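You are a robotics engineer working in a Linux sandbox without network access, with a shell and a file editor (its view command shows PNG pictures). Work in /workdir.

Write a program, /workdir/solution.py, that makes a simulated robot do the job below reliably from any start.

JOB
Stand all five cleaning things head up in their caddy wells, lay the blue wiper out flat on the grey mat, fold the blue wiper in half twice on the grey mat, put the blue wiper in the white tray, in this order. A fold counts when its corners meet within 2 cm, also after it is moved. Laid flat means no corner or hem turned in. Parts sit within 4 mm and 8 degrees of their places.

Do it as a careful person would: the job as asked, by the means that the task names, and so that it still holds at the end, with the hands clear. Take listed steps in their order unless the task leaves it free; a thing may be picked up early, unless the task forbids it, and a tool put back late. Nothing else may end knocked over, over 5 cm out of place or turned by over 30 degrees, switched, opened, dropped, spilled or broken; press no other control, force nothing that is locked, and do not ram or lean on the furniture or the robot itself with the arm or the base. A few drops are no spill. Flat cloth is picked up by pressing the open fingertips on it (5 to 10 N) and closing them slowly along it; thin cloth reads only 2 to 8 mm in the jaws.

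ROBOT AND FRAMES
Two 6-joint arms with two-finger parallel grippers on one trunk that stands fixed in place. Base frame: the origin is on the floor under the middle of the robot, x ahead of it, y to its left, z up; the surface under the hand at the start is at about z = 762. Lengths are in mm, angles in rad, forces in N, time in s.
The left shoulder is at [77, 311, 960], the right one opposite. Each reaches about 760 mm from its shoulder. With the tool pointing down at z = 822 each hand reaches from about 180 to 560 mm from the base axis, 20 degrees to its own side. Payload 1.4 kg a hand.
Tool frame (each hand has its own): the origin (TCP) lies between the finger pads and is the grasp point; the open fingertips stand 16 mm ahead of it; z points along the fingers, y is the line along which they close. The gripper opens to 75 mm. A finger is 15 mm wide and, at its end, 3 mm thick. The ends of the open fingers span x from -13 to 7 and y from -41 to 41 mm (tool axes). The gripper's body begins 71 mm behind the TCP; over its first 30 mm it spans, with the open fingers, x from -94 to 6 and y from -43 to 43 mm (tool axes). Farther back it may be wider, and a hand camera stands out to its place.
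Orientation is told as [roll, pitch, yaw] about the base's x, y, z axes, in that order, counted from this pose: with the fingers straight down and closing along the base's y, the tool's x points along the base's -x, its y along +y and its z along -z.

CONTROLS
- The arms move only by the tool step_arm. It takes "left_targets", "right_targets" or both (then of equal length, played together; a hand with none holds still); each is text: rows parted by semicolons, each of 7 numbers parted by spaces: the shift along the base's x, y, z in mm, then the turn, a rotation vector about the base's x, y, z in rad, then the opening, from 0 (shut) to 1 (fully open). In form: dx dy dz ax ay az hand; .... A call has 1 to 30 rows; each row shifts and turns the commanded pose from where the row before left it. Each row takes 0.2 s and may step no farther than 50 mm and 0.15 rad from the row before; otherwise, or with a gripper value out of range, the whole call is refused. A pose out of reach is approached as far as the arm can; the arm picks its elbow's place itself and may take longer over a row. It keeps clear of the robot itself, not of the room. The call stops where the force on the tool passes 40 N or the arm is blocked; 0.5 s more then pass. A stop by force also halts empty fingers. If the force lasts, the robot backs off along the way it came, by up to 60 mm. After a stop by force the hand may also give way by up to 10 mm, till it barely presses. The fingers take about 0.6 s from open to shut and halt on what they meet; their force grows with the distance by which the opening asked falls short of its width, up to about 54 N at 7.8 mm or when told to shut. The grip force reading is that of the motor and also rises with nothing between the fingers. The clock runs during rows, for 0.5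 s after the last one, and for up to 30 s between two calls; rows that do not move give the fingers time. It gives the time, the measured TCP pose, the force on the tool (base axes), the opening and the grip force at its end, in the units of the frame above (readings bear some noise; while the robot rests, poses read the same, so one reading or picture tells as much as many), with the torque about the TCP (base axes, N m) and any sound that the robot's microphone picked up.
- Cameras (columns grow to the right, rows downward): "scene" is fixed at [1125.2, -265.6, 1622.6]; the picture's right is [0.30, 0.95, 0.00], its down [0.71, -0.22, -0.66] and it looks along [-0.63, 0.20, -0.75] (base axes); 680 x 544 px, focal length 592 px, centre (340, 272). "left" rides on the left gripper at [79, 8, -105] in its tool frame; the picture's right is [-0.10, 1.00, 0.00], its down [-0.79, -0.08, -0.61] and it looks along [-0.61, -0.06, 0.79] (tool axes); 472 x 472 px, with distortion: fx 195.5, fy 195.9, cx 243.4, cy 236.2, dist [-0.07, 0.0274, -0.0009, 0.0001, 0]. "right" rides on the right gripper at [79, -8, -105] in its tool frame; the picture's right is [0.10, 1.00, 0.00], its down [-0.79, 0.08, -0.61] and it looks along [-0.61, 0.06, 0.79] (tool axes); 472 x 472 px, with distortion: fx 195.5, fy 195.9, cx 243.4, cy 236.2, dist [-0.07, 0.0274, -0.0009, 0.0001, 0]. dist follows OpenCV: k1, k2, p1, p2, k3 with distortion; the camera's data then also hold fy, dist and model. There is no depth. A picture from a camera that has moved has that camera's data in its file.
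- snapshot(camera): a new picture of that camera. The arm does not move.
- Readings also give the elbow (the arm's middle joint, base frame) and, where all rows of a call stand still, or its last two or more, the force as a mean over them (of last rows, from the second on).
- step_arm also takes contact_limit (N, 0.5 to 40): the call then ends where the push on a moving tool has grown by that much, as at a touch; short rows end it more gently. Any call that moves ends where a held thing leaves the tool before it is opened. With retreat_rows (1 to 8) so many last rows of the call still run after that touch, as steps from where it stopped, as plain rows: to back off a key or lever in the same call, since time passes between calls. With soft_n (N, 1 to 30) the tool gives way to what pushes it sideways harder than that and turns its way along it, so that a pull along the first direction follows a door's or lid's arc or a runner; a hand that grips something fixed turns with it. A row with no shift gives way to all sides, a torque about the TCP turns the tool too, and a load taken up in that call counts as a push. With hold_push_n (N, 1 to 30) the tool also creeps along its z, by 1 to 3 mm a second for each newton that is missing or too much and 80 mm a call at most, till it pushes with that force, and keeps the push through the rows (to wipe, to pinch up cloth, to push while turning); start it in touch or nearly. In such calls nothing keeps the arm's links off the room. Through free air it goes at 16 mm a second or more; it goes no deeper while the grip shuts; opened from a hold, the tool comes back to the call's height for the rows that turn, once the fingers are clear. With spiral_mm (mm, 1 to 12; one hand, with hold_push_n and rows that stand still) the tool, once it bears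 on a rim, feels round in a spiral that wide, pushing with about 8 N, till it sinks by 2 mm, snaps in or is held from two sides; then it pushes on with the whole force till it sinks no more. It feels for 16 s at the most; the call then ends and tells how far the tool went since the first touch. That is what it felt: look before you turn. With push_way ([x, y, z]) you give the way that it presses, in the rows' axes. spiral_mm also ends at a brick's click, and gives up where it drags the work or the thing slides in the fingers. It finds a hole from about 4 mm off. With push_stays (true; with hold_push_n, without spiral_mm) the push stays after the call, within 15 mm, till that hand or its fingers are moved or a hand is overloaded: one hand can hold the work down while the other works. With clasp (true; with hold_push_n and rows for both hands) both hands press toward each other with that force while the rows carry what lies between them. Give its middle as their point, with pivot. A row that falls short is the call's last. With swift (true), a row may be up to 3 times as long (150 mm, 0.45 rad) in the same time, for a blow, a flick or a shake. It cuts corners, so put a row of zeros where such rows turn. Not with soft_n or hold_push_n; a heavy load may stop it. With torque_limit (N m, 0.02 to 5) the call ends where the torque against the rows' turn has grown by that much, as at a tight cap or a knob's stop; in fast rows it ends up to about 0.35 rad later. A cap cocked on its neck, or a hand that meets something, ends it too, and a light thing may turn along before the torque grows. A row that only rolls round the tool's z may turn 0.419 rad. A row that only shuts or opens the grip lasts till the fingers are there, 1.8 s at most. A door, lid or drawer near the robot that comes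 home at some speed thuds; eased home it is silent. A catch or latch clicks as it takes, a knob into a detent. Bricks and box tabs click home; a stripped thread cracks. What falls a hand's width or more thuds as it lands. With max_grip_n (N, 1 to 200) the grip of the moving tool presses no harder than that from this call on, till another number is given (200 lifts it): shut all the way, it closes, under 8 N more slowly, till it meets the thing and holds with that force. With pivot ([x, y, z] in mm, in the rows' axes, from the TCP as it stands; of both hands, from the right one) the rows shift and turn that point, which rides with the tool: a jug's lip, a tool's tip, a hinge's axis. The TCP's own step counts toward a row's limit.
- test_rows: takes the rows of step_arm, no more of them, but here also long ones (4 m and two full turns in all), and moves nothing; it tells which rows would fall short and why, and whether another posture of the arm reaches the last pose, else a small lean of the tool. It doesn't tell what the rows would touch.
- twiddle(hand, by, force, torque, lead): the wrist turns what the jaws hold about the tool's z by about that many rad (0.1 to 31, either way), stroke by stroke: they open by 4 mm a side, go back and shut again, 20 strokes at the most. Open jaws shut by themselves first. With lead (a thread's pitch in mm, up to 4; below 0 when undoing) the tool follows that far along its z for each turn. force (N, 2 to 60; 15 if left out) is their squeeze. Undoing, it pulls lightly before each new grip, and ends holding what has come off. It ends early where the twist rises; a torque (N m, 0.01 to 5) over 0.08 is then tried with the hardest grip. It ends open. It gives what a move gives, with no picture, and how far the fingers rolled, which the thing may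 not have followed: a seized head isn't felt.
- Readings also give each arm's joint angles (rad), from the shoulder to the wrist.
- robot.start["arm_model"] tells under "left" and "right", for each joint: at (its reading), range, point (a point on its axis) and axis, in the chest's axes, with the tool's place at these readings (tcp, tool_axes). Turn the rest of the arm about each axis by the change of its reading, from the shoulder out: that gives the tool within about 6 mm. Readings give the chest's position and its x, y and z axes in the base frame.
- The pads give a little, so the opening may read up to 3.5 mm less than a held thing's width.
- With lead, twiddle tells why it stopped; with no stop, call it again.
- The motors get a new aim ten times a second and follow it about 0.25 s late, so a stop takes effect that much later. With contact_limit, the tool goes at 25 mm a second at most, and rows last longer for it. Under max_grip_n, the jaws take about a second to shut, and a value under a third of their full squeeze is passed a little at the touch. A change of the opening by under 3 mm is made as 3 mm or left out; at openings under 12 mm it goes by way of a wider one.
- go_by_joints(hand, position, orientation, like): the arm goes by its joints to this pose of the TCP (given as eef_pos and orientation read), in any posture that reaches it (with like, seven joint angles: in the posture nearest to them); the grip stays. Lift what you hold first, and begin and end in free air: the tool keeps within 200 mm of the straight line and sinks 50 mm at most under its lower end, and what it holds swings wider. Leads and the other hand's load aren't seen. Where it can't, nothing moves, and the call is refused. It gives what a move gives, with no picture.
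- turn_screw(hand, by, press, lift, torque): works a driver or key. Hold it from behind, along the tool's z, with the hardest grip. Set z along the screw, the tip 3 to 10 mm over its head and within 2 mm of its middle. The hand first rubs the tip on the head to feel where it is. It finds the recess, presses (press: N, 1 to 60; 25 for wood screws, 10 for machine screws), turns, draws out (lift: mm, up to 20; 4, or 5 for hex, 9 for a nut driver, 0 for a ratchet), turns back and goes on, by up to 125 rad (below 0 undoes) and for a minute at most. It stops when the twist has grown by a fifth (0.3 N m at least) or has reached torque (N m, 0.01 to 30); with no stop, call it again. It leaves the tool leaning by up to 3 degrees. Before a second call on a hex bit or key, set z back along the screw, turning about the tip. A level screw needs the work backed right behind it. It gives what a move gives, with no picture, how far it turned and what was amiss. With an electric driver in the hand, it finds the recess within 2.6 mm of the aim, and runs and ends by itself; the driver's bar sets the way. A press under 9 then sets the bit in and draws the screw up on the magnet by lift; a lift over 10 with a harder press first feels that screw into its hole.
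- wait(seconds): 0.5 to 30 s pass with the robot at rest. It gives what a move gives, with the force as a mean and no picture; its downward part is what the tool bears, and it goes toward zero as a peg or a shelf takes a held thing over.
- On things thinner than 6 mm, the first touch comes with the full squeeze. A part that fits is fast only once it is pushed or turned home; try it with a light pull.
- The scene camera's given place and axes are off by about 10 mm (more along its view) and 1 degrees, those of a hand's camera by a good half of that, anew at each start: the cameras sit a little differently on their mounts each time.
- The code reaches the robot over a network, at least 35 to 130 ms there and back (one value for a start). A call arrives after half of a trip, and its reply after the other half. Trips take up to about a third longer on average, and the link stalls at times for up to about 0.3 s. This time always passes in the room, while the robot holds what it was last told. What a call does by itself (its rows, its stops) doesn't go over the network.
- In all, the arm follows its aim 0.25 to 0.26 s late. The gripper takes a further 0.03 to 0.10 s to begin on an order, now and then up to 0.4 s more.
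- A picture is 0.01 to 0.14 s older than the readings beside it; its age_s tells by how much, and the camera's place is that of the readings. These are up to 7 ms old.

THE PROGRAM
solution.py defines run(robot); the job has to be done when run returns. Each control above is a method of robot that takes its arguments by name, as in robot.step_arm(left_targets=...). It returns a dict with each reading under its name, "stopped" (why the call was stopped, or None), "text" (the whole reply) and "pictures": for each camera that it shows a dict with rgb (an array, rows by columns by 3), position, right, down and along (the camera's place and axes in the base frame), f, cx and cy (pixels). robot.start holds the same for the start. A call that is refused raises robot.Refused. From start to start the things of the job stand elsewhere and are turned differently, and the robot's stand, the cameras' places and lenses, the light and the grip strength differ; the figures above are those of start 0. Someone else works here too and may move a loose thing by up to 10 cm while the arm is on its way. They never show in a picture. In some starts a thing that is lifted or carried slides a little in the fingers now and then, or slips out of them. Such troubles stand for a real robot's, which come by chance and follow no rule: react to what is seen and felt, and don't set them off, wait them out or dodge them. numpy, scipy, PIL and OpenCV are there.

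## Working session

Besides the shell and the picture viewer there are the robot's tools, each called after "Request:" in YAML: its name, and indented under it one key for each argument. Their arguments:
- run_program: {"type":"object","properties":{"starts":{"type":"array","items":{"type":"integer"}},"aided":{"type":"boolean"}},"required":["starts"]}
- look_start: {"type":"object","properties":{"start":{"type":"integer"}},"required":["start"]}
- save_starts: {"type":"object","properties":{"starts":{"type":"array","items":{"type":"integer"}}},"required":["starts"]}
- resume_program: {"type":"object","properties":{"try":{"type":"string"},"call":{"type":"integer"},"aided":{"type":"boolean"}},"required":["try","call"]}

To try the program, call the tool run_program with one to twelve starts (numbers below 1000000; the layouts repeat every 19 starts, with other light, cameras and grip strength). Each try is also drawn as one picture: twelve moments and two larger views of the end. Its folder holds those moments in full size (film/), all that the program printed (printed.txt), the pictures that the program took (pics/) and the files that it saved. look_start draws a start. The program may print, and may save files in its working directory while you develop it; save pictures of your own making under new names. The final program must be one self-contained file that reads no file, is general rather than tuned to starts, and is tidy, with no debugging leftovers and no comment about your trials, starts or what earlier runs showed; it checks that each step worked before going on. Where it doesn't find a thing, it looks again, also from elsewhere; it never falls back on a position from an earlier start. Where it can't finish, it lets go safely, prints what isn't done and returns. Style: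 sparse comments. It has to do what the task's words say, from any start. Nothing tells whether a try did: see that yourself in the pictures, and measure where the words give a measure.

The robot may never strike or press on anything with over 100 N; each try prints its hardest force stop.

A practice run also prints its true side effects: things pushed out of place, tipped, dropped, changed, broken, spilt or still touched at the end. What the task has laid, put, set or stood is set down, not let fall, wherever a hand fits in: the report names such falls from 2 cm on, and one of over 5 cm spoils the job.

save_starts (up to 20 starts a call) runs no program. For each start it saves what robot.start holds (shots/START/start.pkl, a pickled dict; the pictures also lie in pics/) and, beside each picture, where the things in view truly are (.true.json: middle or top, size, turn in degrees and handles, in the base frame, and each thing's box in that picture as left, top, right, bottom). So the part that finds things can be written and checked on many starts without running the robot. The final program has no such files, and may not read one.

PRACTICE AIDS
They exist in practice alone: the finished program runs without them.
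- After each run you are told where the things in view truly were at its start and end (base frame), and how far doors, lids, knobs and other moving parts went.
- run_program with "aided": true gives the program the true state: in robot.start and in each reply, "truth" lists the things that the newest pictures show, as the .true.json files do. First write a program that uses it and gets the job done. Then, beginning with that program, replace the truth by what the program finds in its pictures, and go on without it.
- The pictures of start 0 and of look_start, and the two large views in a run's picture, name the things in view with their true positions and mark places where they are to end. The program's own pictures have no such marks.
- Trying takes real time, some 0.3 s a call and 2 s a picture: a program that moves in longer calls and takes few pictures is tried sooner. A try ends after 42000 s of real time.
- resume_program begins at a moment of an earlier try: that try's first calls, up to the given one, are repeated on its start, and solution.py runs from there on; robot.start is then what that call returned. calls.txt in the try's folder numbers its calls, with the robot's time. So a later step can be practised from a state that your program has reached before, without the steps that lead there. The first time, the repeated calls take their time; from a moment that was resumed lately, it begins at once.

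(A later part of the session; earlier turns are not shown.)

```bash
cd /workdir && ls && wc -l src/*.py && cat src/stow.py
```

```text
an1.py
an2.py
an3.py
an4.py
an5.py
b.sh
build.py
cal.pkl
close.pkl
dev.py
ed.py
exp_a.py
exp_c.py
exp_d.py
exp_h.py
exp_i.py
exp_j.py
exp_k.py
exp_lib.py
exp_m.py
exp_p.py
exp_s.py
exp_t.py
exp_u.py
exp_w.py
exp_x.py
exp_y.py
fake.py
lay_all.py
lg.sh
lg2.sh
lt.py
lv.sh
mont.py
oc.py
old
parts.txt
pics
runs
sa.py
sc.py
sd.py
sf.py
sh.py
shots
show.py
solution.py
sp.py
sq.py
src
st.py
start0
sv.py
sv2.py
sv3.py
t_d.py
t_f.py
t_p.py
tv.py
v
v.py
   144 src/arm.py
   115 src/cam.py
   502 src/cloth.py
    98 src/debug.py
    87 src/find.py
    99 src/folds.py
    79 src/geom.py
    86 src/kin.py
    32 src/lab.py
    38 src/models.py
   116 src/plan.py
   261 src/rig.py
   167 src/shape.py
    95 src/sheet.py
    54 src/space.py
   229 src/stow.py
  2202 total
def upright_of(T):
    """The pose of a round thing with its spin taken out."""
    axis = T[:3, 2]
    across = unit(np.cross(Y, axis) if axis[2] > 0.7 else np.cross(Z, axis))
    return pose(T[:3, 3], np.c_[across, np.cross(axis, across), axis])


class Stower:
    """Finds the cleaning things and stands them in their wells with the left hand."""

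    LOOKS = ((330, 480, 990, -0.9, 0.1), (300, 300, 1000, 0, 0), (330, 150, 990, 0.9, 0.1), (490, 360, 970, 0.2, 0.4))
    MORE_LOOKS = ((420, 560, 960, 0.3, 0.3), (590, 300, 950, 0, 0.7), (480, 80, 960, 0.3, 0.4), (300, 60, 980, -0.6, 0.1))

    def __init__(self, rig):
        self.rig, self.arm, self.solids = rig, rig.left, rig.solids
        self.held = self.source = None

    def others(self, name):
        return [body for other, body in self.solids.items() if other not in (name, "rest", "tray")]

    def locate(self, views, name):
        """Looks for a thing where it was last seen, and else all over these pictures."""
        shape, others, old = SHAPES.get(name, CADDY), self.others(name), self.solids.pop(name, None)
        known = [old.pose] if old else []
        if name == "caddy":
            body = fitted(views, shape, known, others)
            if not body or body.share < 0.7:
                left = FIELD[..., 1] > self.rig.mat.pose[1, 3] - 100
                boxes = likely_boxes(views, "slate", CADDY_HALF, TABLE + CADDY_TOP, np.arange(36) * np.pi / 36, left)
                body = fitted(views, shape, known + [T for box in boxes for T in spun(box, (0, np.pi))], reaches=(10, 7, 4, 2, 2))
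        else:
            known.append(seat(self.solids["caddy"], name))
            body = fitted(views, shape, known, others)
            if body.share < 0.55 or body.support < 0.5:
                body = fitted(views, shape, known + likely_poses(views, name), others)
        compare(self.rig, "locate", name, body)  #DBG
        if body and body.share > 0.38 and body.support > 0.3:
            self.note(name, body)
        return name in self.solids

    def note(self, name, body):
        if body.shape.round:
            body.pose = upright_of(body.pose)
        self.solids[name] = body
        if name == "board brush" and "rest" not in self.solids and abs(body.pose[2, 3] - TABLE - RAIL - 5) < 4:
            self.solids["rest"] = Body(REST, pose(level(apply(body.pose, (-19, 0, 62.5))) + TABLE * Z, rot(bearing(body.pose[:3, 0]) * Z)))

    def survey(self):
        rig, arm, views = self.rig, self.arm, []
        STATE["tag"] = "find"  #DBG
        for looks in (self.LOOKS, self.MORE_LOOKS):
            for x, y, z, yaw, lean in looks:
                rig.travel(arm, leaned(arm, tool_pose((x, y, z), yaw, lean, yaw))[0], 1.0)
                views.append(rig.learn(arm) if len(arm.sightings) < 12 else rig.look(arm.side))
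            views.append(rig.look("scene"))
            if self.locate(views, "caddy") and all([self.locate(views, name) for name in SHAPES]):
                return
        if "caddy" not in self.solids:
            raise Trouble("the caddy isn't in sight")

    def seated(self, name):
        if name not in self.solids:
            return False
        off = inv(seat(self.solids["caddy"], name)) @ self.solids[name].pose
        return norm(off[:2, 3] + 30 * off[:2, 2]) < 5 and abs(off[2, 3]) < 5 and off[2, 2] > 0.98

    def confirm(self, views, name):
        """Corrects a thing's pose by these pictures."""
        old = self.solids[name]
        body = fitted(views, old.shape, [old.pose], self.others(name))
        compare(self.rig, "confirm", name, body)  #DBG
        if body.share < 0.3 or body.support < 0.2:
            raise Trouble(f"the {name} isn't where it was seen")
        self.note(name, body)

    def descend(self, goal, heights, point=TIP, opening=None):
        """Comes down in steps, each aimed beyond its goal by what the arm trailed in the one before."""
        arm = self.arm
        for height in heights:
            lag = np.clip(apply(arm.aim, point) - apply(arm.pose, point), -9, 9)
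            if not self.rig.move({arm: shifted(goal, height * Z + lag)}, 12, opening and {arm: opening}):
                raise Trouble("the left hand was stopped")

    def take(self, move):
        rig, arm, name, shape = self.rig, self.arm, move.name, SHAPES[move.name]
        goal = lambda: spun(self.solids[name].pose, move.source_spin) @ move.grasp
        width, top = width_in(shape, move.grasp), apply(self.solids[name].pose, shape.length * Z)[2]
        centres, radii = arm.balls(goal())
        near = max(top + 18 - tip_of(goal())[2], 40)
        STATE["tag"] = "hover"  #DBG
        rig.travel(arm, leaned(arm, shifted(goal(), (TABLE + 140 - (centres[:-12, 2] - radii[:-12]).min()) * Z))[0], 1.0)
        views = [rig.look(arm.side)]
        self.confirm(views, name)
        rig.travel(arm, shifted(goal(), near * Z), min(1.0, (width + 30) / 75))
        views.append(rig.look(arm.side))
        self.confirm(views, name)
        self.descend(goal(), (near - 12, 14, 5, 0), opening=(width + WIDER) / 75)
        log("at", arm.tip - tip_of(goal()), arm.force); STATE["tag"] = "at"; rig.look(arm.side)  #DBG
        rig.grip({arm: 0.0}, 3, max_grip_n=SQUEEZE[name])
        log("gap", arm.gap - width, arm.squeeze); STATE["tag"] = "shut"; rig.look(arm.side)  #DBG
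        if abs(arm.gap - width + 1.5) > 4.5:
            raise Trouble(f"the fingers missed the {name}")
        # The jaws centre the thing and set it square to them.
        self.source = spun(self.solids.pop(name).pose, move.source_spin)
        off = twist_between(np.eye(4), inv(arm.pose) @ self.source @ move.grasp) * vec(1, 0, 1, 0, 1, 0)
        self.hold(shape, nudged(np.eye(4), off) @ inv(move.grasp))
        rig.move({arm: shifted(arm.pose, 45 * Z)}, 12)

    def hold(self, shape, held):
        balls = filling(shape)
        self.held, self.arm.load = held, np.c_[apply(held, balls[:, :3]), balls[:, 3]]

    def sight(self, move):
        """Measures in one picture how the thing sits in the hand and where the caddy is."""
        arm, shape = self.arm, SHAPES[move.name]
        self.check_hold(move)
        view, tries = self.rig.look(arm.side), []
        for shift, turn, reaches in ((1.2, 1.5, (5, 3, 2, 2)), (5, 12, (24, 16, 10, 6, 3, 2))):
            T, lever = arm.pose @ self.held, np.kron(np.eye(2), arm.pose[:3, :3])
            lever[:3, 3:] = np.cross(arm.pose[:3, :3].T, T[:3, 3] - arm.tip).T
            tries.append(Body(shape, T, lever @ spread_of((shift, 0.7, shift), (0.7, turn, 0.7)) @ lever.T))
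            align([view], tries[-1:], reaches, self.others(move.name))
        thing = tries[int(tries[1].found > 1.25 * tries[0].found)]
        compare(self.rig, "sight%d" % tries.index(thing), move.name, thing, apply(inv(arm.pose), thing.pose[:3, 3]) - self.held[:3, 3])  #DBG
        self.hold(shape, inv(arm.pose) @ thing.pose)
        caddy = fitted([view], CADDY, [self.solids["caddy"].pose], [thing, *self.others("caddy")])
        compare(self.rig, "sight", "caddy", caddy, seat(caddy, move.well)[:3, 3] - seat(self.solids["caddy"], move.well)[:3, 3]); LOG[-1]["bodies"] = {move.name: thing.pose, "caddy": caddy.pose}  #DBG
        if caddy.share < 0.4:
            raise Trouble("the caddy isn't where it was seen")
        self.solids["caddy"] = caddy

    def insert(self, move):
        """Steers the thing's foot over the well by sight, feels for the hole if it lands on the rim, and sets it down."""
        rig, arm, depth = self.rig, self.arm, CADDY_TOP - WELL_FLOOR
        goal = lambda: spun(seat(self.solids["caddy"], move.well), move.spin) @ inv(self.held)
        foot = lambda T: apply(T, self.held[:3, 3])
        miss = lambda: foot(arm.pose) - foot(goal())
        for attempt in range(5):
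            STATE["tag"] = "sight"  #DBG
            rig.travel(arm, leaned(arm, shifted(goal(), (depth + 30) * Z), margin=0.04)[0])
            self.sight(move)
            if not rig.allows({arm: [goal(), shifted(goal(), (depth + 15) * Z)]}, -2, skip=["caddy"]):
                move = self.replan(move)
                continue
            self.descend(goal(), (depth + 14,), self.held[:3, 3])
            self.sight(move)
            for height in (7, 5, 4, 3.5, 3):
                self.descend(goal(), (depth + height,), self.held[:3, 3])
                if height < 6 and norm(miss()[:2]) < 0.7:
                    break
            log("rim", miss(), arm.force)  #DBG
            lag = foot(arm.aim) - foot(arm.pose)
            rig.move({arm: shifted(goal(), lag + (depth - 9) * Z)}, 4)
            log("in", miss(), arm.force); STATE["tag"] = "in"; rig.look(arm.side)  #DBG
            if miss()[2] > depth - 5:
                rig.play({arm: [arm.aim] * 3}, hold_push_n=4, spiral_mm=min(6 + 2 * attempt, 10), push_way=[0, 0, -1])
                log("SPIRAL", miss(), arm.force)  #DBG
            if miss()[2] < depth - 7:
                rig.move({arm: [shifted(goal(), lag), shifted(arm.pushing(goal(), -(2 + 2 * attempt) * Z), lag - 2 * Z)]}, 6)
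                log("home", miss(), arm.force)  #DBG
            self.check_hold(move)
            if miss()[2] < 10:
                return self.release(move, goal() @ self.held)
            rig.move({arm: shifted(goal(), (depth + 20) * Z)}, 8)
        raise Trouble(f"the {move.name} doesn't go into its well")

    def check_hold(self, move):
        if self.arm.gap < width_in(SHAPES[move.name], move.grasp) - 6:
            raise Trouble(f"the {move.name} has slipped in the fingers")

    def replan(self, move):
        """Another side from which to come at the well, with the thing as it now sits in the hand."""
        spins = np.arange(0, 24, 1 if SHAPES[move.name].round else 12) * np.pi / 12
        own, extras = Ways(self.rig, move.name, self.source, [0], move.well, spins, inv(self.held)).ends[1]
        costs = own + sum(extra[0] for extra in extras.values())
        if np.isinf(costs.min()):
            raise Trouble(f"the hand can't bring the {move.name} to its well")
        return move._replace(spin=spins[costs.argmin()])

    def release(self, move, place):
        rig, arm, shape = self.rig, self.arm, SHAPES[move.name]
        rig.move({arm: arm.pose}, 6)
        rig.grip({arm: min(1.0, (max(arm.gap, width_in(shape, move.grasp)) + 8) / 75)}, max_grip_n=200)
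        self.solids[move.name] = Body(shape, place)
        self.held, arm.load = None, np.zeros((0, 4))
        rise = max(apply(place, shape.length * Z)[2] + 20 - arm.tip[2], 40)
        rig.play({arm: leaned(arm, between(arm.aim, shifted(arm.aim, rise * Z), 6), margin=0.03)})

    def let_go(self, move):
        """Sets the thing back where it was taken, if the hand still has it, and draws the hand clear."""
        rig, arm = self.rig, self.arm
        if self.held is not None and arm.gap > 3:
            goal = self.source @ inv(self.held)
            centres, radii = arm.balls(goal)
            if not arm.reaches(goal) or (centres[:, 2] - radii).min() < TABLE - 10:
                goal = shifted(self.source @ move.grasp, 5 * Z)
            rig.move({arm: leaned(arm, shifted(arm.aim, 30 * Z), margin=0.03)}, 12)
            rig.travel(arm, leaned(arm, shifted(goal, 45 * Z), margin=0.04)[0])
            self.descend(goal, (12, -2))
        if self.held is not None:
            self.release(move, self.source)
        elif arm.opening < 0.9 and move.name in self.solids:
            self.release(move, self.solids[move.name].pose)

    def stow_all(self):
        """Gives the names of the things that aren't in their wells at the end."""
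        failed, unseated = [], lambda: [name for name in SHAPES if not self.seated(name)]
        for _ in range(8):
            self.survey()
            checkpoint(self.rig, "found")  #DBG
            if not unseated():
                break
            while names := [name for name in unseated() if name in self.solids]:
                move = plan_moves(self.rig, names, failed)[0]
                log("MOVE", move.name, move.well == move.name, "cost %.1f lean %.1f h%.0f" % (move.cost, np.arctan2(-move.grasp[2, 0], -move.grasp[2, 2]), tip_of(move.grasp)[2]))  #DBG
                if np.isinf(move.cost):
                    break
                try:
                    self.take(move)
                    self.insert(move)
                except Trouble as trouble:
                    log("TROUBLE", trouble, why()); STATE["tag"] = "trouble"; self.rig.look("left"); self.rig.look("scene")  #DBG
                    failed.append(move)
                    self.let_go(move)
                    break
                checkpoint(self.rig, "stowed")  #DBG
                if move.well != move.name:
                    break
        return unseated()
```

```bash
cd /workdir && cat src/plan.py src/find.py
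```

```text
GRIP_HEIGHTS = {"alcohol dispenser": (37, 44), "swab tube": (44, 58), "flux pen": (56, 66, 76),
                "board brush": (56, 66, 76, 86), "gel bottle": (37,)}
SQUEEZE = {"alcohol dispenser": 30, "swab tube": 20, "flux pen": 35, "board brush": 40, "gel bottle": 20}
WELL_FLOOR, WIDER = 5.7, 13.0
Move = namedtuple("Move", "cost name grasp source_spin well spin")


def spun(T, spins):
    return T @ np.array([pose(R=R) for R in turns(Z, np.atleast_1d(spins))]).reshape(np.shape(spins) + (4, 4))


def seat(caddy, well):
    return caddy.pose @ pose((WELLS[well][0], 0, WELL_FLOOR))


def width_in(shape, grasp):
    half = shape.sections[0][2]
    return 2 * (half if shape.round else np.abs(grasp[:2, 1]) @ half)


def filling(shape):
    """Balls that fill a thing, in its own frame."""
    heights = np.linspace(shape.radius * 0.7, shape.length - shape.radius * 0.7, 7)
    return np.c_[np.outer(heights, Z), np.full(7, shape.radius)]


def grasps(name, standing):
    """Tool poses in a thing's frame, each with a cost. With a lean above zero the camera sees the thing's foot."""
    shape, found = SHAPES[name], []
    if standing:
        ways = [(lean, 7 * np.sin(lean) - 3 * np.cos(lean), 0.8 * abs(lean - 0.15) + 2 * max(-lean, 0)) for lean in np.arange(-0.75, 1.21, 0.15)]
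    else:
        ways = [(sign * lean, sign * (under - corner * np.cos(lean) - np.sin(lean)), abs(lean - 1.1) + cost + 0.04 * (10 - under) ** 2)
                for sign, corner, cost in ((1, 8, 0), (-1, 5, 3.5)) for lean in np.arange(0.7, 1.51, 0.1) for under in (3.5, 6.5, 10)]
    for side, height, (lean, deeper, cost) in itertools.product((np.pi / 2, 0)[:1 + (standing and not shape.round)], GRIP_HEIGHTS[name], ways):
        grasp = at_tip(height * Z + deeper * heading(side), tool_pose((0, 0, 0), side, lean, side))
        hand = hand_balls(width_in(shape, grasp) + WIDER)
        if (shape.gap(apply(grasp, hand[:, :3])) - hand[:, 3]).min() > 4:
            found.append((grasp, cost))
    return (np.array(column) for column in zip(*found))


def crowding(gap, least=2.0, ample=14.0):
    return np.where(gap < least, np.inf, (1.5 * np.maximum(ample - gap, 0) / (ample - least)) ** 2)


class Ways:
    """The costs of taking a thing from a pose to a well: by grasp, by its spin where it is and by its spin in the well."""

    def __init__(self, rig, name, source, source_spins, well, spins, grasp=None):
        self.rig, self.name, self.well, self.source_spins, self.spins = rig, name, well, source_spins, spins
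        self.grasps, self.cost = grasps(name, source[2, 2] > 0.7) if grasp is None else (grasp[None], np.zeros(1))
        self.ends = [self.rate(spun(source, source_spins), WIDER), self.rate(spun(seat(rig.solids["caddy"], well), spins), 8)]

    def rate(self, poses, wider):
        """What each grasp at each pose costs by itself, and what each other thing adds when loose and when stowed."""
        arm, solids, shape = self.rig.left, self.rig.solids, SHAPES[self.name]
        tools = poses @ self.grasps[:, None]
        margin = np.min([arm.chain.margin(arm.joints_for(pose(rise * Z) @ tools)) for rise in (0, 60)], 0)
        own = crowding(margin, 0.06, 0.25) / 2 + 6 * np.abs(tools[..., 2, 1])
        able = np.isfinite(own)
        widths = np.array([round(width_in(shape, grasp)) for grasp in self.grasps])[able.nonzero()[0]]
        centres, radii = arm.balls(tools[able], 0)
        for width in set(widths):
            centres[widths == width] = arm.balls(tools[able][widths == width], width + wider)[0]
        heights = centres[..., 2] - radii - TABLE
        own[able] += crowding(heights[:, radii < 15].min(1), -0.5, 0) + crowding(heights[:, radii > 15].min(1), 8, 60) / 2
        own[able] += crowding(room((centres, radii), []), 2, 20) / 2
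        gap = lambda body: nearness((centres, radii), body)
        own[able] += sum(crowding(gap(solids[name]), 0.5, 5) / 2 for name in ("caddy", "rest") if name in solids)
        extras, feet = {}, poses[able.nonzero()[1], :3, 3]
        sight = np.linspace(feet, centres[:, -13], 12, axis=1) + 35 * Z, np.full(12, 5.0)
        for name in SHAPES.keys() & solids.keys() - {self.name}:
            extras[name] = np.zeros((2,) + own.shape)
            for extra, body in zip(extras[name], (solids[name], Body(SHAPES[name], seat(solids["caddy"], name)))):
                extra[able] = crowding(gap(body)) + 0.5 * (nearness(sight, body) < 0)
                extra[:, body.gap(poses[:, :3, 3] + 12 * poses[:, :3, 2]) < np.min(shape.sections[0][2]) - 4] = np.inf
        return own, extras

    def costs(self, done):
        taking, setting = (own + sum(extra[int(name in done)] for name, extra in extras.items()) for own, extras in self.ends)
        return self.cost[:, None, None] + taking[:, :, None] + setting[:, None, :]

    def best(self, done, more=0):
        costs = self.costs(done) + more
        grasp, source, target = np.unravel_index(costs.argmin(), costs.shape)
        return Move(costs.min(), self.name, self.grasps[grasp], self.source_spins[source], self.well, self.spins[target])


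def plan_moves(rig, names, failed=()):
    """The moves that stow these things, in the order that leaves the hand the most room."""
    any_spin, flips = np.arange(24) * np.pi / 12, np.array([0, np.pi])
    rolls = np.add.outer(flips, (0, -0.13, 0.13, -0.26, 0.26)).ravel()
    direct, detours = {}, {name: [] for name in names}
    for name in names:
        body = rig.solids[name]
        spins = any_spin if body.shape.round else flips
        direct[name] = Ways(rig, name, body.pose, rolls if body.shape.round and body.pose[2, 2] < 0.7 else spins, name, spins)
        for move in failed:
            direct[name].cost += (move.name == name) * 2 * (np.linalg.norm(direct[name].grasps - move.grasp, axis=(1, 2)) < 5)
        if not body.shape.round and direct[name].best(names).cost > 5:
            # A round well holds an oblong thing upright while the hand takes it from another side.
            for well in {"swab tube", "alcohol dispenser"} & set(names):
                detours[name].append((Ways(rig, name, body.pose, flips, well, any_spin),
                                      Ways(rig, name, seat(rig.solids["caddy"], well), any_spin, name, flips)))

    @functools.cache
    def best(name, done):
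        moves = [direct[name].best(done)]
        for there, onward in detours[name]:
            rest = onward.costs(done).min((0, 2))
            moves.append(there.best(done, np.minimum(rest, np.roll(rest, 12)) + WELLS[there.well][1] / 4))
        return min(moves, key=lambda move: move.cost)

    orders = ([best(name, frozenset(order[:k])) for k, name in enumerate(order)] for order in itertools.permutations(names))
    return min(orders, key=lambda moves: sum(min(move.cost, 100 - k) for k, move in enumerate(moves)))
MARKS = {"alcohol dispenser": 1, "swab tube": 1, "flux pen": 0, "board brush": 2, "gel bottle": 0}
CELL = 5.0
FIELD = np.stack(np.meshgrid(np.arange(150, 860, CELL), np.arange(-720, 760, CELL), [0], indexing="ij"), -1)[:, :, 0]


def agreed(views, points, colour):
    """The share of the views that show this colour at each point."""
    found, shown = np.sum([view.evidence(points, colour) for view in views], 0)
    return np.float32(found / (shown + 0.3))


def section_support(views, section, feet, axes, others=()):
    """How well a section's colour shows on the near side of a thing, and not beside it."""
    foot, top, half, _, colour = section
    middles = feet[..., None, :] + axes[..., None, :] * np.linspace(foot, top, 3 + int(top - foot) // 20)[1:-1, None]
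    total, weights = 0, 0.3
    for view in views:
        across = np.cross(axes[..., None, :], unit(view.eye - middles))
        found, shown = view.evidence(middles + np.min(half) * np.cross(unit(across), axes[..., None, :]), colour)
        shown = shown & ~hidden(middles, view.eye, others) if others else shown
        beside = sum(view.evidence(middles + way * (np.max(half) + 10) * unit(across), colour)[0] for way in (-1, 1))
        sharpness = np.minimum(2 * view.focal[0] / np.linalg.norm(view.eye - middles, axis=-1), 1)
        weight = shown * sharpness ** 2 * np.clip(np.linalg.norm(across, axis=-1) * 2 - 0.4, 0, 1)
        total += (weight * found * (1 - beside * (0.25 if colour in ("white", "frosted", "black") else 0.5))).mean(-1)
        weights += weight.mean(-1)
    return (total + 0.15 * bool(others)) / weights


def support(views, shape, poses, others=()):
    shares = [section_support(views, section, poses[..., :3, 3], poses[..., :3, 2], others) for section in shape.sections if section[4]]
    return np.exp(np.log(np.add(shares, 0.02)).mean(0))


def lying(yaw):
    return rot(yaw * Z) @ rot(np.pi / 2 * X)


def likely_poses(views, name):
    """Poses, standing or lying, at which the pictures show a cleaning thing's colours; the best first."""
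    shape, poses = SHAPES[name], []
    mark, thickness = shape.sections[MARKS[name]], np.min(shape.sections[0][2])
    height = (mark[0] + mark[1]) / 2
    best = lambda score, count: FIELD.reshape(-1, 3)[np.argsort(-score.ravel())[:count]]
    poses += [pose(foot + TABLE * Z) for foot in best(section_support(views, mark, FIELD + TABLE * Z, Z), 150)]
    for z in (TABLE + thickness, TABLE + RAIL + thickness):
        found = agreed(views, FIELD + z * Z, mark[4])
        found = cv2.blur(found, (3, 3)) - cv2.blur(found, (13, 13))
        spots = np.concatenate([best(found, 100), best(found * (found == ndimage.maximum_filter(found, 5)), 40)]) + z * Z
        poses += [pose(spot - height * R[:, 2], R) for R in map(lying, np.arange(48) * np.pi / 24) for spot in spots]
    poses = np.array(poses)
    return distinct(poses, support(views, shape, poses), shape.length * Z)


def distinct(poses, scores, end, count=5):
    kept = []
    while len(kept) < count and scores.max() > 0.1:
        kept.append(poses[scores.argmax()])
        moved = poses - kept[-1]
        scores = np.where(np.linalg.norm(moved[:, :3, 3], axis=1) + np.linalg.norm(moved[:, :3] @ np.r_[end, 1], axis=1) < 30 * len(kept), 0, scores)
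    return kept


def likely_boxes(views, colour, half, z, yaws, free=True):
    """Poses of level rectangles of this colour that stand out from what is round them."""
    own, bare = (agreed(views, FIELD + z * Z, name) * free for name in (colour, "table"))
    ticks = np.arange(-40, 41) * CELL
    offsets = np.stack(np.meshgrid(ticks, ticks, [0], indexing="ij"), -1)[:, :, 0]
    poses, scores = [], []
    for yaw in yaws:
        out = (np.abs(offsets @ rot(yaw * Z))[..., :2] - half).max(-1)
        inner, ring = (np.float32(mask / mask.sum()) for mask in (out < 0, (out > 0) & (out < 25)))
        score = cv2.filter2D(own, -1, inner - ring) - cv2.filter2D(bare, -1, inner)
        poses.append(pose(FIELD.reshape(-1, 3)[score.argmax()] + TABLE * Z, rot(yaw * Z)))
        scores.append(score.max())
    return distinct(np.array(poses), np.array(scores), half[0] * X, 3)


def fitted(views, shape, poses, others=(), reaches=(7, 4, 2, 2)):
    """The body whose outline fits the pictures best, starting from each of these poses."""
    bodies = []
    for T in poses:
        spread = spread_of((6, 6, 1.5), (0.7, 0.7, 4)) if T[2, 2] > 0.99 else spread_of((6, 6, 3), (1.5, 1.5, 6))
        bodies.append(Body(shape, T, spread))
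        align(views, bodies[-1:], reaches, others)
        bodies[-1].spread = None
        bodies[-1].support = float(support(views, shape, bodies[-1].pose, others)) if shape in SHAPES.values() else 1.0
    return max(bodies, key=lambda body: body.share * body.support * body.found ** 0.5, default=None)
```

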